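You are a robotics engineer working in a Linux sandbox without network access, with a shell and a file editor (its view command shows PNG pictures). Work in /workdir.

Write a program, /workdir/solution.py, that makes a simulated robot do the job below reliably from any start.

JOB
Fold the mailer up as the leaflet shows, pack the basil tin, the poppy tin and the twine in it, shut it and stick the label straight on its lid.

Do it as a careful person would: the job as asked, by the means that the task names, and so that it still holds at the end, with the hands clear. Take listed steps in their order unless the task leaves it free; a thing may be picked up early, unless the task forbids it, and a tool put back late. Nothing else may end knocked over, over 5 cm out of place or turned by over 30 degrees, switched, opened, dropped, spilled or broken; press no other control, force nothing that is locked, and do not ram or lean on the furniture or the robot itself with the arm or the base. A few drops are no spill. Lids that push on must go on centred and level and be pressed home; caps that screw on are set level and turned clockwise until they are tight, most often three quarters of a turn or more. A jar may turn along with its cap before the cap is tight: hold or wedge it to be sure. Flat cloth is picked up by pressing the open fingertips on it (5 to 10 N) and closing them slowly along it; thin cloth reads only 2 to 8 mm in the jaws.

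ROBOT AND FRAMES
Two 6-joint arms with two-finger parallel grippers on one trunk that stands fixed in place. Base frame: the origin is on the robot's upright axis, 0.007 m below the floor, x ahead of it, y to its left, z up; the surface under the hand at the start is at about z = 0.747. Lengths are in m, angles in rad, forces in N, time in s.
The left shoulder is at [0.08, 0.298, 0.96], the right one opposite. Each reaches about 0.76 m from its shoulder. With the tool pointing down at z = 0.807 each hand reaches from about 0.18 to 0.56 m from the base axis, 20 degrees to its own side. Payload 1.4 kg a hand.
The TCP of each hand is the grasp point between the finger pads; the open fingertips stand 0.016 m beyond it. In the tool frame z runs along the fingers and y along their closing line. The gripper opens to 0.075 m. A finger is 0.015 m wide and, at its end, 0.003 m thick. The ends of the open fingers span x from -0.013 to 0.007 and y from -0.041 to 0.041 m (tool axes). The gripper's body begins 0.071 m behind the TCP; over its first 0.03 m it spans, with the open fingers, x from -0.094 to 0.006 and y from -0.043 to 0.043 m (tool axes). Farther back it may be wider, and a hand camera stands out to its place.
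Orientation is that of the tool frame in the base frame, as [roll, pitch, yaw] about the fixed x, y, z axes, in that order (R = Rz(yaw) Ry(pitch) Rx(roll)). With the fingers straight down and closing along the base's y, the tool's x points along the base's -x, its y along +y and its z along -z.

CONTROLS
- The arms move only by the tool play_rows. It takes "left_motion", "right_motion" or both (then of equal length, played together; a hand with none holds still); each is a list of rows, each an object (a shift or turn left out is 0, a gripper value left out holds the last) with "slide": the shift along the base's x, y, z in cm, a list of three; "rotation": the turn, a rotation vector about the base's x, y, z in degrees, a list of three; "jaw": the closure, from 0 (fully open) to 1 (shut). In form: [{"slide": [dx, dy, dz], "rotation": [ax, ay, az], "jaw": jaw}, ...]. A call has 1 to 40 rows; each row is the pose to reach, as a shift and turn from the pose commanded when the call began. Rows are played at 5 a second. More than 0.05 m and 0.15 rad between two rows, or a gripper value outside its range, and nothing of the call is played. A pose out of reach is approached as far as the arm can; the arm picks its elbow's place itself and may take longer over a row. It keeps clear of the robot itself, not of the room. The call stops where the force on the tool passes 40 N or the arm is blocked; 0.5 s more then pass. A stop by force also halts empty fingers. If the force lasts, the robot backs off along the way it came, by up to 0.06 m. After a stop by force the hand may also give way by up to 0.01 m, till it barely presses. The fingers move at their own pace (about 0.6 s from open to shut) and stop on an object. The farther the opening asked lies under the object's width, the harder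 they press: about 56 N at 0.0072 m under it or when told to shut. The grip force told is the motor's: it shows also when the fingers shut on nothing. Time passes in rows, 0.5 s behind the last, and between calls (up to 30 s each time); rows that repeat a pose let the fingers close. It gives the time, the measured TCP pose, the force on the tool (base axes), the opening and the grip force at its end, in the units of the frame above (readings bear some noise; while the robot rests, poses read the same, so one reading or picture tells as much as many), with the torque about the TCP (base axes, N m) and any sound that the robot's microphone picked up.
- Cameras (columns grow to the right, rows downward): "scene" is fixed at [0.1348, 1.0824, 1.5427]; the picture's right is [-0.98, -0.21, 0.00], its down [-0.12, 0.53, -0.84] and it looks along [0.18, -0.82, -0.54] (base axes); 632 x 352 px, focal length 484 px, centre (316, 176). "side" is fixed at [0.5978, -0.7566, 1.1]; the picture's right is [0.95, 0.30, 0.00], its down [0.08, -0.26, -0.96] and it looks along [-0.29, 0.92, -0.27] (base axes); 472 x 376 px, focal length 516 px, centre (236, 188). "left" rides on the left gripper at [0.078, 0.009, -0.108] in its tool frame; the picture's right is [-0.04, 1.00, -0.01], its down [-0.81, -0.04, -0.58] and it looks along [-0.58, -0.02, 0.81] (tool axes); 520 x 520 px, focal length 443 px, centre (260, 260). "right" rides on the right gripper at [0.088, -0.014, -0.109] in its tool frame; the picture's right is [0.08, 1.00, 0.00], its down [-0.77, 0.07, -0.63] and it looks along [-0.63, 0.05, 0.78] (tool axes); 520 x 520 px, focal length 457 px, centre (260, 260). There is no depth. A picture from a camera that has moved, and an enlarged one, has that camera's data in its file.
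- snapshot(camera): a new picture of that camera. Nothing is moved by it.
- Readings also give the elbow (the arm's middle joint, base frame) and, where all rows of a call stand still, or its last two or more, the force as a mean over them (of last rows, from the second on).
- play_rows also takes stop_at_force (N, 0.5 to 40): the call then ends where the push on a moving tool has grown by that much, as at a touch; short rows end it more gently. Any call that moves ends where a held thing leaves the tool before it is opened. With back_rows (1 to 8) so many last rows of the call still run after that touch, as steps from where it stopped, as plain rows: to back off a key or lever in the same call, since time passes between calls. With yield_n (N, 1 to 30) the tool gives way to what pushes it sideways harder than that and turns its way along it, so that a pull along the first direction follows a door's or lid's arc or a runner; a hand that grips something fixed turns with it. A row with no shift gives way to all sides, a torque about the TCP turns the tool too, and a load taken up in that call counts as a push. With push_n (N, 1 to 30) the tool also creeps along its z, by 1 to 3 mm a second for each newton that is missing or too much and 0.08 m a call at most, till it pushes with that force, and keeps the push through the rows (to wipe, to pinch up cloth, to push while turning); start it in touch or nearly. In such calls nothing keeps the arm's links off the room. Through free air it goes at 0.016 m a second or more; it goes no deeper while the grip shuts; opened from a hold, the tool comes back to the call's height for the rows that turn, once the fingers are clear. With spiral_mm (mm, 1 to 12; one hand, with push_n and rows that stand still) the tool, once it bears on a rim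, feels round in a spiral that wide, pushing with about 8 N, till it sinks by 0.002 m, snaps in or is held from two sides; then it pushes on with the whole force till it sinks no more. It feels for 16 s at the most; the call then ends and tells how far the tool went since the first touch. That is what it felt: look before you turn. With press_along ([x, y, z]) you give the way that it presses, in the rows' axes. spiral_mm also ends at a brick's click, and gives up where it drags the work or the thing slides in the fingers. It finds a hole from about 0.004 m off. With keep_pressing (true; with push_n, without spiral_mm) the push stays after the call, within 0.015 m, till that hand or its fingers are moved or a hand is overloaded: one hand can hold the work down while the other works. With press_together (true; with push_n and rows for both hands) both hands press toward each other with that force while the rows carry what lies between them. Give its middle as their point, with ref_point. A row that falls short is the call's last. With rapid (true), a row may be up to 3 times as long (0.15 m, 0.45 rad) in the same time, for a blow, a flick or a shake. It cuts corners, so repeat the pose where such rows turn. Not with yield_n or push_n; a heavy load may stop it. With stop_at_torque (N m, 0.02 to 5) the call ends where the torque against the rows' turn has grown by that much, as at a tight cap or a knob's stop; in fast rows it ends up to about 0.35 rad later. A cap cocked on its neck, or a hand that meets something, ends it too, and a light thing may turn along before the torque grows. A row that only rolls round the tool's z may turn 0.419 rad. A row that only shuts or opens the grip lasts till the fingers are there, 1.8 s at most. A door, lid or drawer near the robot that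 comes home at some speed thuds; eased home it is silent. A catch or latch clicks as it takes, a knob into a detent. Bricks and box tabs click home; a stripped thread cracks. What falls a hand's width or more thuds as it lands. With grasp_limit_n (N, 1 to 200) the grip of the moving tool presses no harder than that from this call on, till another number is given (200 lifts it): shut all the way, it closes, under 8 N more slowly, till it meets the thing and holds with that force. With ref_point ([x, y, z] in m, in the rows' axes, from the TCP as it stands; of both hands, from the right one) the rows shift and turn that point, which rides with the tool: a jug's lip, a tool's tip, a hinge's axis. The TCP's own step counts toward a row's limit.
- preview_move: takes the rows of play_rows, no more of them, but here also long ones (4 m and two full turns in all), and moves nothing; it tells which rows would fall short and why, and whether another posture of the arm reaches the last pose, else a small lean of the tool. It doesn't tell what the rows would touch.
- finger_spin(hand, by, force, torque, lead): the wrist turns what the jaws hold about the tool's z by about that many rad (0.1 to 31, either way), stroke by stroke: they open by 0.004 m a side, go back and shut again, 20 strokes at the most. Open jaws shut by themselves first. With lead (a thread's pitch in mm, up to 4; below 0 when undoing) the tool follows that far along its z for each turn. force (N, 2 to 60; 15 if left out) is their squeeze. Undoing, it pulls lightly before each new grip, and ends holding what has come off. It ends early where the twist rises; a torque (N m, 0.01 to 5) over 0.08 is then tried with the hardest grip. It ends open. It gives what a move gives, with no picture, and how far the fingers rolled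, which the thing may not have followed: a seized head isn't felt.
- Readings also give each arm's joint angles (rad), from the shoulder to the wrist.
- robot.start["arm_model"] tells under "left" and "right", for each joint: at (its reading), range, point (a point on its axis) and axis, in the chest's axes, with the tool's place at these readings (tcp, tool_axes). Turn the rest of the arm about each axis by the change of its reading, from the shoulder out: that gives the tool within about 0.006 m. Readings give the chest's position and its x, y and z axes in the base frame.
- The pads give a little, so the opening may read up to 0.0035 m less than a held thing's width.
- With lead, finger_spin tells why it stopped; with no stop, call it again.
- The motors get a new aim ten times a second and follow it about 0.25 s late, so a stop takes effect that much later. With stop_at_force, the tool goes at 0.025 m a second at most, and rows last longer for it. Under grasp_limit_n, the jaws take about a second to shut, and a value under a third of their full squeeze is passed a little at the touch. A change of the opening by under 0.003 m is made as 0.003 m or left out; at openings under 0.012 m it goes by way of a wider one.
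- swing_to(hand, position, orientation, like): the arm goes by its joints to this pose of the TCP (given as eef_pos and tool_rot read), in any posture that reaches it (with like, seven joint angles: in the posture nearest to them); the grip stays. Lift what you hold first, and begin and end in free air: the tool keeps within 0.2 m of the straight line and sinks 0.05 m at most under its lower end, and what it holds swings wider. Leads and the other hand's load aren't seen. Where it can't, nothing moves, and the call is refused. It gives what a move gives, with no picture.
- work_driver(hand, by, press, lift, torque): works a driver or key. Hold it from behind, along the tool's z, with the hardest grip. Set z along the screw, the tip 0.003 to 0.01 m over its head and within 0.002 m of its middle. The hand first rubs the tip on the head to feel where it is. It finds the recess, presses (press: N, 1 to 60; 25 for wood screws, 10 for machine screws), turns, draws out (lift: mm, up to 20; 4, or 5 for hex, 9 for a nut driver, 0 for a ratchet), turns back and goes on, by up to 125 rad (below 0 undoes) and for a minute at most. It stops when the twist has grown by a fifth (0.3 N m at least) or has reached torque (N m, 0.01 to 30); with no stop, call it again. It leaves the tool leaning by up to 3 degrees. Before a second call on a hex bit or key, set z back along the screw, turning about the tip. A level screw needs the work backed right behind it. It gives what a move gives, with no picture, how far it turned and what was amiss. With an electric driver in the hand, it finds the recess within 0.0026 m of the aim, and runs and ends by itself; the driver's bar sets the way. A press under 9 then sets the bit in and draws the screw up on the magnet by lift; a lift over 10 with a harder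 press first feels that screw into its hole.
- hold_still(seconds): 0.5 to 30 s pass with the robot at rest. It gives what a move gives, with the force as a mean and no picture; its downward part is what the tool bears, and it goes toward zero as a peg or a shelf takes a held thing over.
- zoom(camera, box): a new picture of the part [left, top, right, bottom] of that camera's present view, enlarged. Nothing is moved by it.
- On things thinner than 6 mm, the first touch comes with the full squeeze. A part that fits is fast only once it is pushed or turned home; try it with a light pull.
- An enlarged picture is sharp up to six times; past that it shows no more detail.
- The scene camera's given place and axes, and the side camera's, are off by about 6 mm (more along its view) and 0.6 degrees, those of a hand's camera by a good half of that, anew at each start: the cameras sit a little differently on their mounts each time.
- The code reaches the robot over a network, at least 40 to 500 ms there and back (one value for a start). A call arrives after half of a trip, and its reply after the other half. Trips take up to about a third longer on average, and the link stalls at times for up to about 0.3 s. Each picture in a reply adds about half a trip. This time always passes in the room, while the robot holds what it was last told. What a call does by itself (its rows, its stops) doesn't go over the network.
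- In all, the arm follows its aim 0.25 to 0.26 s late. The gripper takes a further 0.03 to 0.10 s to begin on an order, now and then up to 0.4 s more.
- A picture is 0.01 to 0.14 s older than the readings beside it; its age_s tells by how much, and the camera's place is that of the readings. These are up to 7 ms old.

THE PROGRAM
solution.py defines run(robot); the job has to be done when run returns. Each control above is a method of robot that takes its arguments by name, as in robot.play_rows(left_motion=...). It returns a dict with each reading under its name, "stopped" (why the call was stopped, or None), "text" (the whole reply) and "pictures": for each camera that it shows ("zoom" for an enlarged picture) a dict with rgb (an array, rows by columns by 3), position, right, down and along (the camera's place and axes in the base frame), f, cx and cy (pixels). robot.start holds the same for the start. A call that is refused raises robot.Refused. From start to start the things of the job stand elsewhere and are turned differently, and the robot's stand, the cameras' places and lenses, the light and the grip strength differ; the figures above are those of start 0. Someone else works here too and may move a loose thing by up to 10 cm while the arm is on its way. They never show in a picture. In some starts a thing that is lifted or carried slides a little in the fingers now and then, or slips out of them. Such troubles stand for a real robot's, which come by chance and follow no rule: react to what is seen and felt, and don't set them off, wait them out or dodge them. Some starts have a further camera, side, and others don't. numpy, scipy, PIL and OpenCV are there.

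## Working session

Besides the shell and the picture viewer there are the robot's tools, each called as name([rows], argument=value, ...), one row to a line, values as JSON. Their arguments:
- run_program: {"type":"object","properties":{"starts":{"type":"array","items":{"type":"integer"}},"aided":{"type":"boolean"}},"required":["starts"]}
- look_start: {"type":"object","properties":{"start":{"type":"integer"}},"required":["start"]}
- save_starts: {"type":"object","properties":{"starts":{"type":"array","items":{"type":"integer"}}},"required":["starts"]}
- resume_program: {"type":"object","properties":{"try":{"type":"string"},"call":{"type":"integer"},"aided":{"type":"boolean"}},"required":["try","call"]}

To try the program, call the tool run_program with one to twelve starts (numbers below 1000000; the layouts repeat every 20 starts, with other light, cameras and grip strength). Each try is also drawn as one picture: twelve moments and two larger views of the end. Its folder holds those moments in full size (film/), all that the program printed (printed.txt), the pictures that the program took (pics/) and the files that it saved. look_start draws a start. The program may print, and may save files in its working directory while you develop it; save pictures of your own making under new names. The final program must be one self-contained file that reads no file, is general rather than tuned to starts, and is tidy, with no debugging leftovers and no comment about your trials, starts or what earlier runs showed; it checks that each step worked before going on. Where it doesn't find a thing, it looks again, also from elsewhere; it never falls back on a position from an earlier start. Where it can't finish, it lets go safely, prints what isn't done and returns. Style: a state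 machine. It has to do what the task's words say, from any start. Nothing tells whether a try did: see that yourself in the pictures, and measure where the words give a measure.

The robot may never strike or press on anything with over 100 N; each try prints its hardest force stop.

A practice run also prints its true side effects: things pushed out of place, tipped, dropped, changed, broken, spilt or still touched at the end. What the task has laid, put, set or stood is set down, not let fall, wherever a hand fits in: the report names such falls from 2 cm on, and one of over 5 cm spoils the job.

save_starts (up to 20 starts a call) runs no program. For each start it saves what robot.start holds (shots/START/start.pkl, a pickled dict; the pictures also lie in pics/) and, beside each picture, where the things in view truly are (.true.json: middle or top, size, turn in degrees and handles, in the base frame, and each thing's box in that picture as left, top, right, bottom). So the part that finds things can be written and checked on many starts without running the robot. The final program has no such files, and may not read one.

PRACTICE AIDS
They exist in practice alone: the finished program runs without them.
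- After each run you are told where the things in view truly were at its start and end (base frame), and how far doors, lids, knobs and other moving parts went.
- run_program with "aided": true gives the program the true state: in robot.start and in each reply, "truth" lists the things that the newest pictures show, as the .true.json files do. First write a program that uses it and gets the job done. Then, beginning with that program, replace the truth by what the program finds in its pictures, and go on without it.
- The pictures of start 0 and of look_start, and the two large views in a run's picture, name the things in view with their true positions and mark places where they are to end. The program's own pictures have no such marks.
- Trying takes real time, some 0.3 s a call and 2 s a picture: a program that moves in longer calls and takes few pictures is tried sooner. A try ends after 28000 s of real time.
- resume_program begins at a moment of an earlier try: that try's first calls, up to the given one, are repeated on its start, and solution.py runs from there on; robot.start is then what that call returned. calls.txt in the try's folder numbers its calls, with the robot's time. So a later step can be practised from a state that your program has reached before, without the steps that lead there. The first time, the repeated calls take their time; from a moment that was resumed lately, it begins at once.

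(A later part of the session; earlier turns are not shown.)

View /workdir/v/a.png

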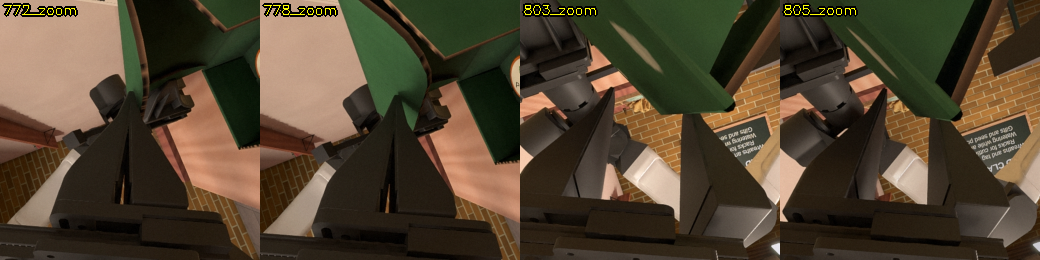

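```bash
cd /workdir; wc -l src/*; cat src/g_fold.py
```

```text
   152 src/a_kin.py
    98 src/b_model.py
   178 src/c_vision.py
   182 src/cc_shape.py
   121 src/cd_things.py
   333 src/d_arm.py
   156 src/e_site.py
   154 src/f_job.py
   553 src/g_fold.py
   283 src/h_pack.py
   170 src/i_main.py
  2380 total
# ----------------------------------------------------------------- folding

# Torque (N mm) at which each kind of crease yields.
CREASE = {"front": 215, "back": 215, "lid": 195, "flap": 185,
          "ear": 22, "outer": 110, "top": 105, "inner": 105, "wing": 95}
SIDEWAYS = lean(0, 35, Y)
HANDHOLDS = ("left inner", vec(0, 188, 0)), ("left outer", vec(0, 140, 0)), ("lid", vec(160, 60, 0))
HOOK, HOOK_POINT = lean(0, 62, -X), vec(168, 72, -8)
DRAGGING = SIDEWAYS, lean(0, 8, Y), lean(18, 8, Y), lean(5, 20, -X), lean(-22, 15, Y)
LID_FORK, LID_POINT = lean(0, 42, Y), vec(198, 45, 0)
SIDE_TOP = vec(-18, 100, 55)
EAR_IN, FLAP_IN = 68, 48
# From this height the fingers don't hide the flap of the upright lid.
OVER_FLAP = 265
LATCHED = {"front ear": 89.5, "back ear": 89.5, "outer": 89.5, "top": 81.5, "inner": 97.7}
ROCKING_DRIFT = pose((6, -3, 0), rot(Z, 3))
WING_FORK = {"left": lean(0, 62, -Y), "right": lean(0, 55, Y)}


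def sprung(degrees):
    """The angle to which a crease springs back."""
    return 0.58 * max(0, degrees - 12)


def panels_of(arm, *parts):
    return [f"{arm.side} {part}" for part in parts]


def at_angle(value, degrees):
    return value(degrees) if callable(value) else value


def ramp(angles, values):
    return lambda degrees: np.interp(degrees, angles, values)


def turning(*keys):
    """Attitude that goes through keys of (fold angle, lean ahead, lean inward, camera bearing)."""
    angles, *columns = zip(*keys)

    def attitude(degrees):
        ahead, inward, side = (np.interp(degrees, angles, column) for column in columns)
        return lean(ahead, inward, bearing(side))

    return attitude


class Folding(Seeing):
    def seen_from(self, arm):
        """The folds as they are for this arm's site, in which its own side is the left one."""
        swap = {"left": arm.side, "right": self.other(arm).side}
        return {name: self.folds[" ".join(swap.get(word, word) for word in name.split())] for name in PANELS}

    def spot(self, arm, panel, point, **folds):
        return apply(panel_poses({**self.seen_from(arm), **folds})[panel], point)

    def work(self, arm, path, speed=30, **options):
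        """Moves one hand while the other, if it holds the mailer down, pushes back as hard."""
        holder, paths, push = self.other(arm), {arm: path}, arm.push
        if holder.push[2] < -5:
            paths[holder] = []
            for waypoint in path:
                push = next((part for part in waypoint if np.ndim(part) == 1), push)
                paths[holder].append(vec(*(-0.7 * push[:2]), holder.push[2]))
        self.move(paths, speed, **options)

    def press(self, arm, force):
        """Pushes with this force, or with as much of it as keeps the reading clear of the robot's force stop."""
        self.move({arm: [0.6 * force]})
        self.move({arm: [np.clip(0.6 + (33 - np.linalg.norm(arm.force)) / np.linalg.norm(force), 0.6, 1) * force]})

    def hold(self, arm, gap, press, *options):
        """Presses the mailer down, by the first pair of point and attitude that there is room for."""
        site, room = self.site(arm), self.gauge(arm, "card")
        point, attitude = max(options, key=lambda option: min(12, self.ease(arm, [site(*option, gap)], room)))
        self.travel(arm, site(self.spot(arm, "floor", point) + 20 * Z, attitude, gap))
        self.move({arm: [site(point + 3 * Z, attitude, gap)]}, 50)
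        self.press(arm, -press * Z)
        self.folds["floor"] = self.measured["floor"] = 0
        out = ''
        for _ in range(2 if gap else 0):
            out += ' %s' % np.degrees(rot_log((arm.tip @ inv(arm.goal))[:3, :3]))
            self.move({arm: [arm.tip]})
        self.trace('hold' + out + ' force %s' % arm.force, gap)

    def release(self, arm, lift=25):
        if arm.push.any():
            self.move({arm: [0 * Z, arm.goal @ pose(lift * Z / arm.goal[2, 2])]}, 100)

    def sweep(self, arm, crease, point, angles, attitude, gap=0, finger=None, along=0, panel=None, most=5, offset=0 * Z,
              overlap=0):
        """Carries a fingertip round a crease, pushing as hard as the crease needs, and harder where it falls short."""
        site, folds, name = self.site(arm, offset), self.seen_from(arm), crease.replace("left", arm.side)
        _, pivot, axis, _ = PANELS[crease]
        rest, extra = sprung(folds[crease]) if arm.push.any() else folds[crease], 0.0
        out = ''
        for first, last in zip(angles, angles[1:]):
            path, self.planned = [], []
            for degrees in np.linspace(first, last, 2 + int(abs(last - first) / 12))[1:]:
                poses = panel_poses({**folds, crease: degrees})
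                tip = apply(poses[panel or crease], at_angle(point, degrees))
                turn = poses[crease][:3, :3] @ axis
                way = np.cross(turn, tip - apply(poses[crease], pivot))
                load = np.interp(degrees, (rest, max(rest, 0) / 0.58 + 12), (0, 1))
                if crease in ("front", "back"):
                    load *= np.interp(degrees, (131, 140), (1, 1.5))
                push = CREASE[crease.split()[-1]] * load / np.linalg.norm(way)
                push += extra * min(1, 3 * load) * (last > first)
                force = push * unit(way) + at_angle(along, degrees) * np.cross(turn, unit(way)) * (last > first)
                if overlap:
                    tip = tip - unit(way) * bulge(at_angle(attitude, degrees), unit(way), overlap)
                path.append(site(tip, at_angle(attitude, degrees), at_angle(gap, degrees), finger) + site.force(*force))
                self.planned.append({**self.folds, name: max(rest, degrees)})
            self.work(arm, path)
            self.folds[name], rest = max(rest, last), max(rest, sprung(last))
            way = site.force(*unit(way))[0]
            short = arm.short() @ way
            extra = np.clip(extra + short / (way @ arm.give() @ way), -1, most)
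            out += ' %d:%.1f/%.0f' % (last, push, short)
            self.glance('%s %d' % (name, last))
        self.trace(name + out)

    def drag(self, goal):
        """Slides the mailer over the table under the open fingertips of both hands."""
        places = {}
        for arm in self.right, self.left:
            room, still, options = self.gauge(arm, "card"), self.gauge(arm, "card", "arm"), []
            flat = [point for panel, point in HANDHOLDS if abs(self.spot(arm, panel, point, floor=0)[2]) < 15]
            points, gap = ([SIDE_TOP], 30) if arm.side + " top" in self.fixed else (flat or [60 * Y], 60)
            for point, attitude in product(points, DRAGGING):
                start, end = (Site(mailer, arm)(point, attitude, gap) for mailer in (self.mailer, goal))
                options.append((min(15, self.ease(arm, [start], room), self.ease(arm, [end], still)), point, attitude))
            _, point, attitude = max(options, key=lambda option: option[0])
            places[arm] = Site(np.eye(4), arm)(point + 2 * Z, attitude)[0]
            self.travel(arm, self.site(arm)(self.spot(arm, "floor", point) + 20 * Z, attitude, gap))
        self.move({arm: [self.mailer @ place, -3.5 * Z] for arm, place in places.items()}, 40)
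        pulls = {arm: 4 * unit(((goal - self.mailer) @ place)[:3, 3] + 1e-6) for arm, place in places.items()}
        self.planned = None
        self.mailer = goal
        self.move({arm: [(pose(pulls[arm]) @ goal @ place, pulls[arm] - 3.5 * Z), (goal @ place, -3.5 * Z)]
                   for arm, place in places.items()}, 40)
        self.trace('dragged %s' % [arm.short().round() for arm in self.arms])
        self.move({arm: [0 * Z, goal @ pose(25 * Z) @ place] for arm, place in places.items()}, 100)

    def bring(self, station):
        for _ in range(4):
            if self.lies_at(station, 12):
                return
            self.drag(station)
            self.survey()

    def pry(self, arm, crease, edge, attitude, gap, push, angles):
        """Lifts a flat panel off the table by pushing the outer finger against its cut edge."""
        out = np.cross(Z, PANELS[crease][2])
        site = self.site(arm)
        self.travel(arm, site(edge + 6 * out + 20 * Z, attitude(0), gap, out))
        self.move({arm: [site(edge + 5 * out, attitude(0), gap, out), -2 * Z]}, 30)
        offset = -arm.short() * Z
        site = self.site(arm, offset)
        self.work(arm, [site(edge, attitude(0), gap, out) + site.force(*(-push * out - 2 * Z)),
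                        site.force(*(-push * out))])
        across = site.force(*out)[0]
        self.trace('pry z %.1f edge %.1f' % (offset[2], across @ arm.short()))
        offset = offset - across * (across @ arm.short())
        self.sweep(arm, crease, edge, angles, attitude, gap, out, along=push, most=1, offset=offset)
        self.work(arm, [(0 * Z,), self.site(arm)(edge + 9 * out + 28 * Z, attitude(0), gap, out)], 60)

    def lift_back(self, attempt):
        """Starts the back wall's fold: a finger slides under the lid by way of its left wing."""
        def fork(degrees):
            return lean(0, 66, rot(Y, -np.clip(degrees - 5, 0, 85)) @ -X)

        arm, holder, lower, gap = self.left, self.right, X - Z, ramp((0, 60), (70, 30))
        if self.folds["left wing"] < 9:
            self.hold(holder, OPEN, 22, ((130, 50, 0), lean(0, 30, Y)), ((105, 50, 0), lean(5, 28, Y)),
                      ((125, 72, 0), lean(10, 12, Y)), ((90, 50, 0), lean(8, 25, Y)))
            self.pry(arm, "left wing", vec(168, 139.3, 0), lambda a: lean(14, 12 - 0.5 * a, -X), 30,
                     (6, 7.5, 5)[attempt % 3], (0, 15, 28, 42))
            self.folds["left wing"] = 15
            self.release(holder)
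            return
        self.hold(holder, 40, 20, ((-5, 25, 0), lean(0, 30, Y)))
        site = self.site(arm)
        self.travel(arm, site((155, 160, 30), fork(0), 70, lower))
        self.move({arm: [site((155, 160, 12), fork(0), 70, lower), site((155, 150, 0), fork(0), 70, lower),
                         -1.5 * Z]}, 30)
        self.work(arm, [site((155, 72, 0), fork(0), 70, lower) + site.force(0, -3, -1.5)], 40)
        self.trace('under %s' % arm.short().round())
        self.sweep(arm, "back", (155, 72, -11), (8, 25, 50, 82, 35), fork, gap, lower, most=2)
        self.work(arm, [site(swung("back", 35, (155, 165, -11)), fork(35), gap(35), lower) + (0 * Z,)], 100)
        self.release(holder)

    def raise_front(self, attempt):
        """Pushing the lifted lid down rocks the front up, so that a fingertip gets under its edge."""
        def point(degrees):
            slant, depth = np.radians(min(90, degrees + 23)), np.interp(degrees, (32, 67), (17, 12))
            return -108.7 + depth * np.sin(slant), 32, -3 - depth * np.cos(slant)

        arm, holder, rest, attitude = self.right, self.left, self.folds["front"], lean(32, 8, Y)
        floor, aslant = vec(18, 45, 0), lean(10, 38, -X)
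        self.bring(self.stations["front"])
        if rest >= 32:
            self.hold(holder, 0, 6, (floor, aslant))
        else:
            rock = [self.site(holder)(swung("back", self.folds["back"] + turn, (170, 40, 5)), lean(25, 25, -X))
                    for turn in (10, 0, -9, -18)]
            self.travel(holder, rock[0])
        site, first = self.site(arm), max(32, rest - 5)
        start = swung("front", first, point(first))
        self.travel(arm, site(start + vec(-20, 0, 20), lean(27, 8, Y)))
        self.move({arm: [site(start - 20 * X, lean(27, 8, Y))]})
        if rest < 32:
            self.move({holder: rock})
            self.mailer = self.mailer @ ROCKING_DRIFT
            site = self.site(arm)
        self.move({arm: [site(start, attitude)]}, 40)
        self.settle(arm, tolerance=2)
        self.glance('under')
        if rest < 32:
            self.travel(holder, self.site(holder)(floor + 60 * Z, aslant))
            self.move({holder: [self.site(holder)(floor + 3 * Z, aslant)]})
        self.move({holder: [vec(-2, 0, -13)], arm: [site.force(*rot(Y, first) @ (4, 0, 3 * (rest < 25)))]}, 40)
        self.press(holder, vec(-3, 0, -23))
        self.trace('holder %s %s' % (holder.force, holder.short().round()))
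        self.folds["front"] = max(20, rest / 0.58 + 12)
        angles = [first] + [a for a in (50, 75, 100, 125, 140, 151, 158, 160, 161 + attempt) if a > first + 10] + [70]
        self.sweep(arm, "front", point, angles, attitude, along=ramp((30, 65, 130, 160), (4.5, 1.5, 1.5, 0)), most=10)
        self.work(arm, [site((-85, 32, 70), attitude) + (0 * Z,)], 100)
        self.folds.update({"front": 88, "left front ear": -35, "right front ear": -35})
        self.release(holder)

    def raise_back(self, attempt):
        self.bring(self.stations["back"])
        arm, holder, rest = self.left, self.right, self.folds["back"]
        self.hold(holder, OPEN, 25, ((0, 188, 0), lean(0, 40, Y)))
        site, beside = self.site(arm), HOOK_POINT + 98 * Y
        self.travel(arm, site(swung("back", rest - 6, beside - 2 * Z), HOOK))
        self.move({arm: [site(swung("back", rest - 6, HOOK_POINT - 2 * Z), HOOK)]}, 100)
        angles = [rest - 4] + [a for a in (60, 90, 115, 132, 142, 143) if a > rest + 10] + [75]
        self.sweep(arm, "back", HOOK_POINT, angles, HOOK, along=ramp((30, 60, 130, 160), (0, 1, 1, 0)), most=2.5)
        self.work(arm, [site(swung("back", 72, beside), HOOK) + (0 * Z,)], 80)
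        self.release(holder)

    def fold_ears(self, arm):
        self.bring(self.stations[arm.side + " ears"])
        holder, site = self.other(arm), self.site(arm)
        self.hold(holder, 24, 16, ((-2, 48, 0), lean(np.interp(self.folds["back"], (74, 88), (0, 13)), 32, Y)))
        for ear, outmost, start, above, point, attitude in (
                ("left back ear", 0, (80, 138, -30), (0, 50, 35), (76, 136, -1.5),
                 turning((-15, 35, 42, 10), (45, 42, 45, 25), (90, 35, 32, 70), (155, 30, 22, 80))),
                ("left front ear", -36, (-80, 140, -20), (10, 35, 35), (-76, 139, -1.5),
                 turning((-15, 0, 40, 115), (60, 0, 42, 100), (155, 5, 32, 85)))):
            name = ear.replace("left", arm.side)
            if self.folds[name] < EAR_IN:
                self.folds[name] = min(self.folds[name], outmost)
                first, start = self.folds[name] - 10, self.spot(arm, ear, start)
                self.travel(arm, site(start + above, attitude(first - 5)))
                self.move({arm: [site(start, attitude(first - 5))]}, 100)
                angles = [first] + [a for a in (60, 110, 150, 151) if a > first + 25] + [70]
                self.sweep(arm, ear, point, angles, attitude, overlap=20, most=2)
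                self.work(arm, [site((np.sign(point[0]) * 20, 170, 60), attitude(80)) + (0 * Z,)], 120)
        self.release(holder)
< truncated lines 276-291 >
...ap %.1f' % arm.gap)
        if arm.gap < 1.2:
            raise Trouble("the fingers missed the lid")

    def slide(self, arm, station):
        """Takes the mailer to a station by its lid, and looks where it has got to."""
        for _ in range(3):
            if not self.lies_at(station, 10):
                self.travel(self.other(arm), self.rest(self.other(arm)))
                self.move({arm: [0 * Z, station @ inv(self.mailer) @ arm.goal, -4 * Z]}, 50)
                self.mailer = station
            self.survey()
            if self.lies_at(station, 12):
                return

    def lies_at(self, station, reach):
        distance, angle = apart(self.mailer, station)
        return distance < reach and np.degrees(angle) < reach / 3

    def leave_lid(self, arm):
        self.move({arm: [self.lid_grip(arm, 86), 0 * Z, 50.0, self.lid_grip(arm, 86, 92) + (50.0,)]}, 120)
        self.folds["back"] = 85

    def stand_side(self, arm):
        """Gets a finger under a flat side while the other hand lifts the mailer, and folds the side up and over."""
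        site, holder = self.site(arm), self.other(arm)
        attitude = turning((10, 20, 48, 0), (60, 30, 42, 0), (90, 34, 30, 0))
        first = self.folds[holder.side + " outer"] < 45
        x, z, lift, leaning, upright = (0, 9, 72, 78, 91) if first else (-22, 14, 60, 87, 88)
        self.travel(arm, site((x, 250, 30), attitude(0)))
        self.move({arm: [site((x, 240, z), attitude(0)), site((x, 192, z), attitude(0))],
                   holder: [self.lid_grip(holder, 88, lift) + (0 * Z,), 0.0]}, 60)
        self.glance('lifted')
        self.move({arm: [site((x, 192, 22), attitude(0)) + site.force(0, 0, 1), 0.0, 0.0],
                   holder: [self.lid_grip(holder, 88), -6 * Z, self.lid_grip(holder, leaning)]}, 50)
        self.trace('set down %s' % holder.short().round())
        if holder.short()[2] < -12:
            raise Trouble("the lid slid in the fingers")
        self.folds["back"] = leaning
        self.sweep(arm, "left outer", lambda a: (np.interp(a, (30, 65), (x, 0)), 192, -1.5), (14, 40, 65, 92),
                   attitude, ramp((35, 85), (0, 48)), -Y, panel="left inner", most=2)
        self.folds[arm.side + " outer"] = 90
        for angles in (0, 60), (60, 90):
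            self.sweep(arm, "left top", lambda a: (-2, 196 + a / 22, -1.5), angles,
                       turning((0, 34, 30, 0), (80, 34, 6, 0)), 48, -Y, panel="left inner", most=2)
            self.move({holder: [self.lid_grip(holder, upright)]}, 40)

    def catch_side(self, arm):
        """Stands a side that has sprung open upright again, with the outer finger."""
        site, holder, rest = self.site(arm), self.other(arm), self.folds[arm.side + " outer"]
        attitude, point = turning((50, 30, 48, 0), (90, 34, 32, 0)), vec(0, 146, -1.5)
        start = swung("left outer", max(5, rest - 14), point)
        self.move({holder: [self.lid_grip(holder, 89) + (-6 * Z,)]}, 40)
        self.travel(arm, site(start + vec(0, 35, 35), attitude(0), OPEN, Y))
        self.move({arm: [site(start, attitude(0), OPEN, Y)]})
        self.sweep(arm, "left outer", point, (max(8, rest - 10), 80, 92), attitude, ramp((60, 92), (OPEN, 55)), Y,
                   most=2)
        self.work(arm, [site((0, 105, 45), lean(34, 16, -X), 46, Y) + site.force(0, -1, -1)])
        self.folds.update({arm.side + " outer": 90, arm.side + " top": 90, arm.side + " inner": 25})

    def tuck_side(self, arm):
        """Swings the inner wall down, pinches it to the outer one and draws it down so that its tabs catch."""
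        attitude = turning((0, 34, 6, 0), (40, 34, 0, 0))
        self.folds["back"] = 89
        self.sweep(arm, "left inner", lambda a: (-2, 200 + a / 25, -1.5), (0, 35, 70), attitude,
                   lambda a: 12 + 36 * np.cos(np.radians(a)), -Y, -1, most=2)
        self.pinch_side(arm, 8.5)

    def pinch_side(self, arm, gap):
        """Pinches the inner wall to the outer one, which brings its tabs over their slots, and draws it down."""
        site, attitude = self.site(arm), lean(34, 0, -X)
        self.folds.update({arm.side + " outer": 90, arm.side + " top": 80, arm.side + " inner": 99})
        self.move({arm: [site((0, 100, 15), attitude, gap) + (-2 * Z,), gap, gap]}, 30, grasp_limit_n=200)
        if arm.gap > 12:
            self.move({arm: [(arm.tip, 0 * Z), 26.0, 5 * Z, gap, gap, gap]})
            self.trace('again %.1f' % arm.gap)
        self.move({arm: [(arm.tip, -6 * Z), -12 * Z, gap, gap]}, 30)
        self.trace('drawn %.1f %.0f %s' % (arm.gap, self.robot.grip[arm.side], arm.short().round()))
        if arm.gap < 12 and not self.clicked():
            self.move({arm: [site.force(0, -3, -18), site.force(0, 3, -20), -20 * Z]}, 40)
        self.work(arm, [(-5 * Z,), (30.0,), (0 * Z,), site((-20, 100, 85), attitude, 30)], 80)

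    def curl(self, side):
        return self.folds[side + " top"] + self.folds[side + " inner"]

    def closed(self, side):
        return self.folds[side + " outer"] > 80 and self.curl(side) > 125

    def clicked(self):
        return self.heard.count("click") >= 2

    def latch_side(self, arm):
        """Presses on the top of a side, pinching it anew between times, until both its tabs are heard to click."""
        upright = lean(12, 20, Y)
        for gap, y, press in (None, 96, 20), (7, 96, 24), (9, 93, 26), (5, 99, 28):
            if self.clicked():
                break
            if gap:
                self.travel(arm, self.site(arm)((-10, 98, 80), lean(34, 0, -X), 32))
                self.move({arm: [self.site(arm)((0, 98, 16), lean(34, 0, -X), 32)]})
                self.settle(arm)
                self.pinch_side(arm, gap)
            self.survey(*panels_of(arm, "outer", "top", "inner"))
            if not self.closed(arm.side):
                return
            site = self.site(arm)
            self.travel(arm, site((0, y, 70), upright, 40))
            self.settle(arm)
            self.move({arm: [site((0, y, 60), upright, 40)]})
            self.press(arm, -press * Z)
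            self.move({arm: [0 * Z, site((0, y, 72), upright, 40)]})
        if self.clicked():
            latched = dict(zip(panels_of(arm, *LATCHED), LATCHED.values()), front=89.3)
            for known in self.folds, self.measured, self.fixed:
                known.update(latched)

    def close_side(self, arm, attempt):
        holder, (*ears, outer) = self.other(arm), panels_of(arm, "front ear", "back ear", "outer")
        if attempt:
            self.survey(*panels_of(arm, *LATCHED))
            if self.folds[outer] < 30 and min(self.folds[ear] for ear in ears) < EAR_IN - 4:
                return self.fold_ears(arm)
        self.take_lid(holder)
        self.slide(holder, self.stations[arm.side + " side"])
        if self.folds[outer] < 75:
            self.heard = ""
        if not self.closed(arm.side) and not self.clicked():
            (self.stand_side if self.curl(arm.side) < 40 or self.folds[outer] < 22 else self.catch_side)(arm)
            self.tuck_side(arm)
        self.latch_side(arm)
        if "right inner" in self.fixed:
            self.slide(holder, self.stations["box"])
        self.leave_lid(holder)

    def fold_wing(self, arm):
        """Folds a wing flat onto the lid and keeps hold of both."""
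        site, attitude, rest = self.site(arm), WING_FORK[arm.side], self.folds[arm.side + " wing"]
        start = self.spot(arm, "left wing", (164, 127, -16))
        self.travel(arm, site(start + vec(0, 45, 20), attitude))
        self.move({arm: [site(start, attitude)]}, 100)
        angles = [rest - 10] + [a for a in (45, 90) if a > rest + 15] + [135]
        self.sweep(arm, "left wing", (164, 124, -3), angles, attitude,
                   lambda a: max(0, 36 * np.sin(np.radians(a)) + a / 11), -X, -0.7 * (arm is self.right), most=2)
        self.work(arm, [site((50, 62, 110), attitude, 11) + (0 * Z,), (11.0,)])
        self.move({arm: [site((51, 62, 110), attitude, 0), 0.0, 0.0, 0.0]}, grasp_limit_n=40)
        self.trace('wing gap %.1f' % arm.gap)
        if not 4.2 < arm.gap < 12:
            self.folds[arm.side + " wing"] = max(rest, 45)
            self.move({arm: [site((45, 70, 110), attitude, 40), site((40, 170, 125), attitude, 50)]}, 80)
            raise Trouble(f"the fingers missed the {arm.side} wing")
        self.folds[arm.side + " wing"] = 172

    def leave_wing(self, arm):
        site, attitude = self.site(arm), WING_FORK[arm.side]
        self.folds[arm.side + " wing"] = 92
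        self.move({arm: [site((40, 72, 110), attitude, 44) + (0 * Z,), site((38, 105, 112), attitude, 50)]}, 40)
        self.move({arm: [site((30, 170, 140), attitude, 50)]}, 120)

    def fold_flap(self, arm, attempt):
        """Lays the shut fingers along the back of the flap and turns them with it."""
        def attitude(degrees):
            return [rot(Y, -np.clip(degrees, 0, 62)) @ way for way in LID_FORK]

        def point(degrees):
            return np.interp(degrees, (55, 85), (245, 251)) - (0, 6, -3)[attempt % 3], 25, -3

        self.folds["flap"] = 0
        site, start = self.site(arm), self.spot(arm, "flap", (245, 25, -26))
        self.move({arm: [site(start + 45 * Z, attitude(0)), site(start, attitude(0))]}, 100)
        self.sweep(arm, "flap", point, (-15, 18, 50, 80, 100, 115, 122, 124, 75), attitude, overlap=15, most=3,
                   offset=site.force(-4, 0, 0)[0])
        self.work(arm, [(0 * Z, arm.goal @ pose(-60 * Z))], 60)
        self.folds["flap"] = 60

    def straddle(self, arm, lid, flap, lever, wider=0):
        """Waypoint with one fingertip on the flap, so far from its crease, and the other on the lid."""
        slant = min(22 + lid, 32)
        front = self.spot(arm, "flap", (213 + lever, -10, -3), lid=lid, flap=flap)
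        gap = (self.spot(arm, "lid", (213, -10, -3), lid=lid) - front) @ rot(Y, -lid) @ X / np.cos(np.radians(slant))
        tilt, inward = np.interp(lid, (10, 70, 78), (22, -38, -8)), np.interp(lid, (10, 45), (54, 40))
        attitude = [rot(Y, tilt) @ way for way in lean(0, inward, Y)]
        return self.site(arm)(front + gap * rot(Y, slant - lid) @ X, attitude, gap + wider, X)

    def lid_force(self, arm, lid, along):
        """The force that turns the lid to this angle while the flap is pushed along it."""
        rest = max(0, self.folds["lid"])
        across = (CREASE["lid"] * np.interp(lid, (rest, rest / 0.58 + 12), (0, 1)) - 22 * along) / 80
        return self.site(arm).force(*rot(Y, -lid) @ (-across, 0, -along))

    def pinch_flap(self, arm, lever):
        """Pushes the flap down onto the wings and pinches it to the lid. Gives the lever that the finger got on it."""
        lid, rest = max(0, self.folds["lid"]), min(80, self.folds["flap"])
        tip, gap = self.straddle(arm, lid, rest - 14, lever, 20)
        above, astride = (pose(self.site(arm).force(*rot(Y, -lid) @ (21, 0, up))[0]) @ tip for up in (30, 0))
        self.travel(arm, (above, gap))
        self.move({arm: [astride]})
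        self.settle(arm, tolerance=2, tries=2)
        self.work(arm, [self.straddle(arm, lid + ahead, flap, lever) + self.lid_force(arm, lid + ahead, along)
                        for ahead, flap, along in ((0, rest + 3, 0.3), (3, 90, 3), (6, 104, 4.2), (10, 118, 5))])
        self.glance('pushed %s' % arm.short().round())
        planned = arm.gap_aim
        self.move({arm: [planned - 8, planned - 18, planned - 18, planned - 18]}, grasp_limit_n=10)
        self.glance('pinched %.1f of %.1f' % (arm.gap, planned))
        if arm.gap < planned - 15 or arm.short()[2] < -22:
            raise Trouble("the fingers missed the flap")
        return lever + 0.9 * (arm.gap - planned)

    def lower_lid(self, arm, lever):
        """Lowers the pinched lid till the flap is behind the front wall."""
        squeeze = arm.gap - 3.5
        for lid in [a for a in (25, 45, 62) if a > self.folds["lid"] + 15] + [70]:
            self.work(arm, [(self.straddle(arm, degrees, 116, lever)[0], squeeze) + self.lid_force(arm, degrees, 3)
                            for degrees in (lid - 5, lid)])
            self.glance('lid %d %s %.1f' % (lid, arm.short().round(), arm.gap))
            if arm.short()[2] < -22:
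                raise Trouble("the lid does not go down")

    def shut_lid(self, attempt):
        """Tucks the flap in and presses the lid down, while the other hand stands behind the mailer as a stop."""
        self.utmost["lid"] = 90
        if attempt:
            self.survey("lid", "flap", height=OVER_FLAP)
            self.survey()
            if self.folds["flap"] < FLAP_IN and self.folds["lid"] < 20:
                return self.bend_flap(attempt)
        if not self.lies_at(self.stations["box"], 27):
            self.bring(self.stations["box"])
        arm, stop = self.right, self.left
        behind = [self.site(stop)(point, lean(0, 57, -X)) for point in ((85, 60, 40), (72, 34, 8), (63, 32, 1))]
        self.travel(stop, behind[0])
        self.move({stop: behind[1:]})
        self.settle(stop, tolerance=2, tries=1)
        self.move({stop: [-6 * Z]})
        lever = self.pinch_flap(arm, (39, 44, 34)[attempt % 3])
        self.lower_lid(arm, lever)
        for lid, press, wider in (73, 3.5, 3), (78, 4.5, 3), (86, 6, 20), (90, 12, 20):
            self.work(arm, [self.straddle(arm, lid, 116, lever, wider) + (-press * Z,)] * 2, 50)
            self.glance('lid %d %s' % (lid, arm.short().round()))
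        self.folds.update(lid=91, flap=89)
        self.release(arm, 40)
        self.move({stop: [0 * Z, behind[1], behind[0]]})

    def press_home(self, attempt):
        """Presses on the lid at its hinge and at its front edge, and feels whether the two are level."""
        arm, upright, heights = self.left, lean(0, 12, Y), []
        self.travel(self.right, self.rest(self.right))
        for x in 42, -36:
            above, on = (self.site(arm)((x, 0, z), upright) for z in (85, 56))
            self.travel(arm, above)
            self.move({arm: [on]})
            self.press(arm, -(12 + 5 * attempt) * Z)
            heights.append(arm.tip[2, 3])
            self.move({arm: [0 * Z, above]}, 100)
        self.lid_rise = heights[1] - heights[0]
        self.trace('lid rise %.1f at %.1f' % (self.lid_rise, heights[0] - self.mailer[2, 3]))

    def bend_right_wing(self, attempt):
        self.take_lid(self.left)
        self.slide(self.left, self.stations["box"])
        self.fold_wing(self.right)
        self.leave_wing(self.right)
        self.wing_folded = True
        self.leave_lid(self.left)

    def bend_flap(self, attempt):
        left, right = self.arms
        self.take_lid(right)
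        self.slide(right, self.stations["box"])
        self.fold_wing(left)
        self.move({left: [-6 * Z]})
        self.move({right: [0 * Z, 30.0, self.lid_grip(right, 89, 90) + (30.0,)]}, 100)
        self.fold_flap(right, attempt)
        self.leave_wing(left)
        self.survey(height=OVER_FLAP)
```

```bash
cd /workdir; sed -n 274,293p src/g_fold.py; cat src/i_main.py; cat src/b_model.py
```

```text
        self.settle(arm, tolerance=2.5, tries=1)
        self.move({arm: [24.0, self.lid_grip(arm, rest / 2 + 45, 0, 0.6), 0.0, 0.0, self.lid_grip(arm, 90), -4 * Z]},
                  grasp_limit_n=40)
        self.folds.update(back=90, lid=0)
        self.trace('lid gap %.1f' % arm.gap)
        if arm.gap < 1.2:
            raise Trouble("the fingers missed the lid")

    def slide(self, arm, station):
        """Takes the mailer to a station by its lid, and looks where it has got to."""
        for _ in range(3):
            if not self.lies_at(station, 10):
                self.travel(self.other(arm), self.rest(self.other(arm)))
                self.move({arm: [0 * Z, station @ inv(self.mailer) @ arm.goal, -4 * Z]}, 50)
                self.mailer = station
            self.survey()
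            if self.lies_at(station, 12):
                return

    def lies_at(self, station, reach):
# ------------------------------------------------------- the state machine

# The room that the left hand needs beside the mailer.
LEFT_ROOM = np.array([(-120, 0, 0), (-120, 255, 0), (-35, 293, 0), (35, 293, 0), (270, 243, 0), (270, 0, 0)])
# Where the mailer is to lie for each part of the work: how far ahead, at how far left of its middle, and how it is
# turned, the best values first; and the right border of the room that has to be free of the feeder.
STATIONS = {"flat": ([320], 0, (5, 2, 8, 0), [(68, -268), (68, -170), (225, -155), (280, -95), (280, 0)]),
            "front": ([390], 0, (3, 0, -3, -6, -9),
                      [(68, -268), (68, -165), (110, -160), (175, -150), (235, -95), (235, 0)]),
            "back": ([350], 0, (6, 4), [(45, -380), (45, -285), (72, -275), (72, -170), (225, -155), (225, 0)]),
            "right ears": ([368], -130, (0, -3, -6, -9, -12), [(92, -378), (92, -245), (142, -245), (142, 0)]),
            "left ears": ([368], 130, (0, 3, -3), [(70, -268), (70, -165), (130, -160), (130, 0)]),
            "left side": ([404, 394], 100, (0, -3, -6, -9), [(70, -240), (70, -165), (110, -160), (110, 0)]),
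            "right side": ([398, 390, 382], -100, range(0, -13, -2), [(70, -390), (70, -160), (110, -160), (110, 0)]),
            "box": ([385], 0, [0], [(85, -190), (85, 0)])}


class Step(Enum):
    FIND = "finding the things"
    CLEAR = "making room beside the blank"
    SQUARE = "laying the blank square"
    LIFT = "lifting the lid off the table"
    FRONT = "raising the front wall"
    BACK = "raising the back wall"
    RIGHT_EARS = "folding the right ears in"
    LEFT_EARS = "folding the left ears in"
    LEFT_SIDE = "closing the left side"
    RIGHT_SIDE = "closing the right side"
    BASIL = "packing the basil tin"
    POPPY = "packing the poppy tin"
    TWINE = "packing the twine"
    WING = "folding the lid's right wing in"
    FLAP = "folding the lid's left wing and its flap in"
    SHUT = "shutting the lid"
    HOME = "pressing the lid home"
    LABEL = "sticking the label on"
    RUB = "pressing the label down"
    DONE = "done"


class Job(Packing):
    def __init__(self, robot):
        super().__init__(robot)
        self.stations, self.attempts, self.mishaps = None, Counter(), (Trouble, robot.Refused, ValueError, LookupError)
        self.squared = self.wing_folded = self.labelled = self.rubbed = False
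        self.lid_rise = np.inf

    def choose_stations(self):
        """Puts each station as near to the table's middle as the feeder allows."""
        _, y, z = self.mailer[:3, 3]
        feeder = apply(self.feeder, surface([(-43, -30), (-20, -60), (100, -60), (100, 60), (-20, 60), (-43, 30)], 6))

        def nearest(name, aheads, left, turns, border):
            options = []
            for ahead, side, yaw in product(aheads, range(-15, 221, 5), turns):
                station = pose((ahead + left * np.sin(np.radians(yaw)), side, z), rot(Z, yaw))
                cost = 12 * within([(-130, 0), (-130, border[0][1]), *border], apply(inv(station), feeder)).sum()
                cost += abs(side - np.clip(y, -15, 10)) + 6 * abs(yaw - turns[0]) + 2 * (aheads[0] - ahead)
                if name.endswith("side"):
                    holder = self.right if left > 0 else self.left
                    lifted, _ = Site(station, holder)(swung("back", 88, LID_POINT + 65 * X), LID_FORK)
                    cost += 400 * max(0, 0.25 - holder.margin(lifted))
                options.append((cost, station))
            return min(options, key=lambda option: option[0])[1]

        self.stations = {name: nearest(name, *needs) for name, needs in STATIONS.items()}
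        # At the front wall the right wrist comes near to the trunk.
        tip, _ = Site(self.stations["front"], self.right)((-95, 32, 10), lean(32, 8, Y))
        wrist = self.right.chain.frames(self.right.joints_for(tip))[1][-3]
        self.stations["front"][0, 3] += max(0, 185 - wrist[0])
        # At the back wall the left camera comes near to the stand.
        tip, _ = Site(self.stations["back"], self.left)(swung("back", 143, HOOK_POINT), HOOK)
        self.stations["back"][0, 3] += max(0, 26 - self.left.stand_room(self.left.joints_for(tip)))

    def find(self, attempt):
        self.find_things(attempt)
        self.choose_stations()

    def zones(self):
        """Outlines on the table that the blank and the left hand will pass over."""
        card = np.vstack([apply(mailer, BLANK_RIM[0][::10]) for mailer in (self.mailer, self.stations["flat"])])
        return [card] + [apply(station, LEFT_ROOM) for station in self.stations.values()]

    def in_the_way(self):
        names = [name for name, good in self.goods.items() if zone_distance(self.zones(), good.top) < good.radius]
        return sorted(names, key=lambda name: -self.best_grip(name, self.foot(name), (20, 45))[0])

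    def square(self, attempt):
        self.bring(self.stations["flat"])
        for arm in self.arms:
            self.travel(self.other(arm), self.rest(self.other(arm)))
            self.calibrate(arm, CALIBRATION_VIEWS[1:])
        self.squared = True

    def front_up(self):
        """Whether the front wall has been folded so far over that it stands upright, which bends its ears outward."""
        ears = (self.folds["left front ear"] + self.folds["right front ear"]) / 2
        return self.folds["front"] > 80 and (ears < -24 or self.attempts[Step.FRONT] > 3)

    def ears_in(self, side):
        return min(self.folds[side + " front ear"], self.folds[side + " back ear"]) >= EAR_IN

    def plan(self):
        """For each step: what does it, what shows that it is done, and how often it may be tried."""
        left, right, folds = self.left, self.right, self.folds
        return {
            Step.FIND: (self.find, lambda: self.stations, 3),
            Step.CLEAR: (lambda _: self.park(self.in_the_way()[0], self.zones()),
                         lambda: self.attempts[Step.CLEAR] > 6 or not self.in_the_way(), 8),
            Step.SQUARE: (self.square, lambda: self.squared, 5),
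            Step.FRONT: (self.raise_front, self.front_up, 6),
            Step.LIFT: (self.lift_back, lambda: folds["back"] > 22, 9),
            Step.BACK: (self.raise_back, lambda: folds["back"] > 65, 4),
            Step.LEFT_EARS: (lambda _: self.fold_ears(left), lambda: self.ears_in("left"), 4),
            Step.RIGHT_EARS: (lambda _: self.fold_ears(right), lambda: self.ears_in("right"), 4),
            Step.LEFT_SIDE: (partial(self.close_side, left), lambda: "left inner" in self.fixed, 10),
            Step.RIGHT_SIDE: (partial(self.close_side, right), lambda: "right inner" in self.fixed, 10),
            **{step: (lambda _, name=name: self.pack(name), partial(self.packed, name, self.attempts[step] < 5), 7)
               for step, name in zip((Step.BASIL, Step.POPPY, Step.TWINE), GOODS)},
            Step.WING: (self.bend_right_wing, lambda: self.wing_folded and folds["right wing"] > 60, 5),
            Step.FLAP: (self.bend_flap, lambda: folds["flap"] > FLAP_IN, 4),
            Step.SHUT: (self.shut_lid, lambda: folds["back"] + folds["lid"] > 174, 6),
            Step.HOME: (self.press_home, lambda: self.lid_rise < 5, 3),
            Step.LABEL: (self.stick_label, lambda: self.labelled, 3),
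            Step.RUB: (self.rub_label, lambda: self.rubbed, 3),
        }

    def let_go(self):
        """Stops pressing, puts back what is carried, opens the fingers and draws them back."""
        for arm in self.arms:
            with suppress(*self.mishaps):
                if arm.carrying:
                    self.travel(arm, (pose(60 * Z) @ arm.taken_at, 0.0), 120)
                    self.move({arm: [arm.taken_at]}, 40)
            with suppress(*self.mishaps):
                arm.carrying = []
                self.move({arm: [0 * Z, min(OPEN, arm.gap + 16)]})
                if self.gauge(arm)(arm.q, arm.gap) < 8:
                    self.move({arm: [arm.goal @ pose(-45 * Z)]})
        for arm in self.arms + self.arms[:1]:
            with suppress(*self.mishaps):
                self.travel(arm, self.rest(arm))

    def run(self, step=Step.FIND):
        steps, attempts = list(Step), self.attempts
        while step is not Step.DONE:
            act, done, limit = self.plan()[step]
            if done():
                step = steps[steps.index(step) + 1]
            elif attempts[step] == limit:
                print("Not done:", "; ".join(later.value for later in steps[steps.index(step):-1]))
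                break
            else:
                self.checkpoint(step, attempts[step])
                try:
                    act(attempts[step])
                    if step is not Step.FIND and step is not Step.CLEAR:
                        self.survey()
                except self.mishaps as trouble:
                    print(f"Trouble in {step.value}: {trouble}")
                    self.let_go()
                    with suppress(*self.mishaps):
                        if self.stations:
                            self.survey()
                attempts[step] += 1
        self.let_go()


def run(robot):
    Job(robot).run()
# ------------------------------------------------------- the mailer's shape
# Mailer frame: origin in the middle of the floor panel, x toward the lid, y to the left; mm.

CARD = 3.0


def mirrored(half):
    return half + [(x, -y) for x, y in half[::-1] if y]


def mailer_panels():
    """Each panel's parent, a point and the axis of its crease, and its outline in the flat blank."""
    panels = {
        "floor": (None, 54 * X, Y, mirrored([(-54, 103.3), (54, 103.3)])),
        "front": ("floor", -54 * X, Y, mirrored([(-97.7, 0), (-99.2, 5.5), (-103.2, 9.5), (-108.7, 11),
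                                                  (-108.7, 101.6), (-54, 101.6)])),
        "back": ("floor", 54 * X, -Y, mirrored([(54, 101.6), (109.5, 101.6)])),
        "lid": ("back", 108.8 * X, -Y, mirrored([(109.5, 93.6), (214.5, 93.6)])),
        "flap": ("lid", 213 * X, -Y, mirrored([(214.5, 88.4), (241.5, 88.4), (249.9, 86.7), (257.1, 82),
                                               (261.8, 74.8), (263.5, 66.4)])),
    }
    ear = [(57.3, 101.6), (57.3, 146.3), (62.3, 151.3), (90.8, 151.3), (105.2, 126.5), (106.8, 101.6)]
    wing = [(111.8, 93.6), (113.2, 100), (117.5, 108.5), (124, 116.5), (133, 124), (144, 131.8), (156.3, 139.3),
            (191.7, 139.3), (207.8, 93.6)]
    for side, s in (("left", 1), ("right", -1)):
        for name, parent, crease, outline in (
                ("front ear", "front", 100, [(-x, y) for x, y in ear]),
                ("back ear", "back", 100, ear),
                ("outer", "floor", 103.3, [(-55.5, 103.3), (-55.5, 159.8), (55.5, 159.8), (55.5, 103.3)]),
                ("top", side + " outer", 158.3, [(-51.5, 159.8), (-51.5, 165.1), (51.5, 165.1), (51.5, 159.8)]),
                ("inner", side + " top", 165.1, [(-51.5, 165.1), (-48.8, 219.3), (48.8, 219.3), (51.5, 165.1)]),
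                ("wing", "lid", 92.3, wing)):
            panels[f"{side} {name}"] = (parent, s * crease * Y, s * X, [(x, s * y) for x, y in outline])
    return panels


PANELS = mailer_panels()


def panel_poses(folds):
    """Pose of each panel in the mailer frame, from the fold angles in degrees; the floor's is its tipping back."""
    poses = {}
    for name, (parent, point, axis, _) in PANELS.items():
        poses[name] = poses.get(parent, np.eye(4)) @ hinge(point, axis, folds.get(name, 0))
    return poses


def within(outline, points):
    """Which of the points lie inside the polygon."""
    x, y = points[..., 0], points[..., 1]
    inside = np.zeros(x.shape, bool)
    for (x0, y0), (x1, y1) in zip(outline, np.roll(outline, -1, 0)):
        if y0 != y1:
            inside ^= ((y0 > y) != (y1 > y)) & (x < x0 + (y - y0) * (x1 - x0) / (y1 - y0))
    return inside


def on_blank(points):
    return np.any([within(panel[3], points) for panel in PANELS.values()], axis=0)


def rim(outline, step):
    """Points along a polygon, with their outward normals."""
    points, normals = [], []
    corners = np.c_[np.array(outline, float), np.zeros(len(outline))]
    for a, b in zip(corners, np.roll(corners, -1, 0)):
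        count = max(1, round(np.linalg.norm(b - a) / step))
        normal = unit(np.cross(b - a, Z))
        if within(outline, (a + b) / 2 + 0.1 * normal):
            normal = -normal
        points += [a + (b - a) * (k + 0.5) / count for k in range(count)]
        normals += [normal] * count
    return np.array(points), np.array(normals)


def panel_rims(step):
    """Points along the panels' rims, their outward normals, their panels' numbers and where the card is cut."""
    parts = []
    for number, panel in enumerate(PANELS.values()):
        points, normals = rim(panel[3], step)
        joined = on_blank(points + 0.5 * normals) | on_blank(points + 3 * normals)
        parts.append((points, normals, np.full(len(points), number), ~joined))
    return [np.concatenate(column) for column in zip(*parts)]


def surface(outline, step):
    """Points that cover a polygon."""
    low, high = np.min(outline, 0), np.max(outline, 0)
    grid = np.array([(x, y, 0) for x, y in product(*map(np.arange, low + step / 2, high, (step, step)))])
    return np.vstack([grid[within(outline, grid)], rim(outline, step)[0]])


SURFACES = {name: surface(panel[3], 6) for name, panel in PANELS.items()}


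def card_points(mailer, folds):
    return np.vstack([apply(mailer @ T, SURFACES[name]) for name, T in panel_poses(folds).items()])
```

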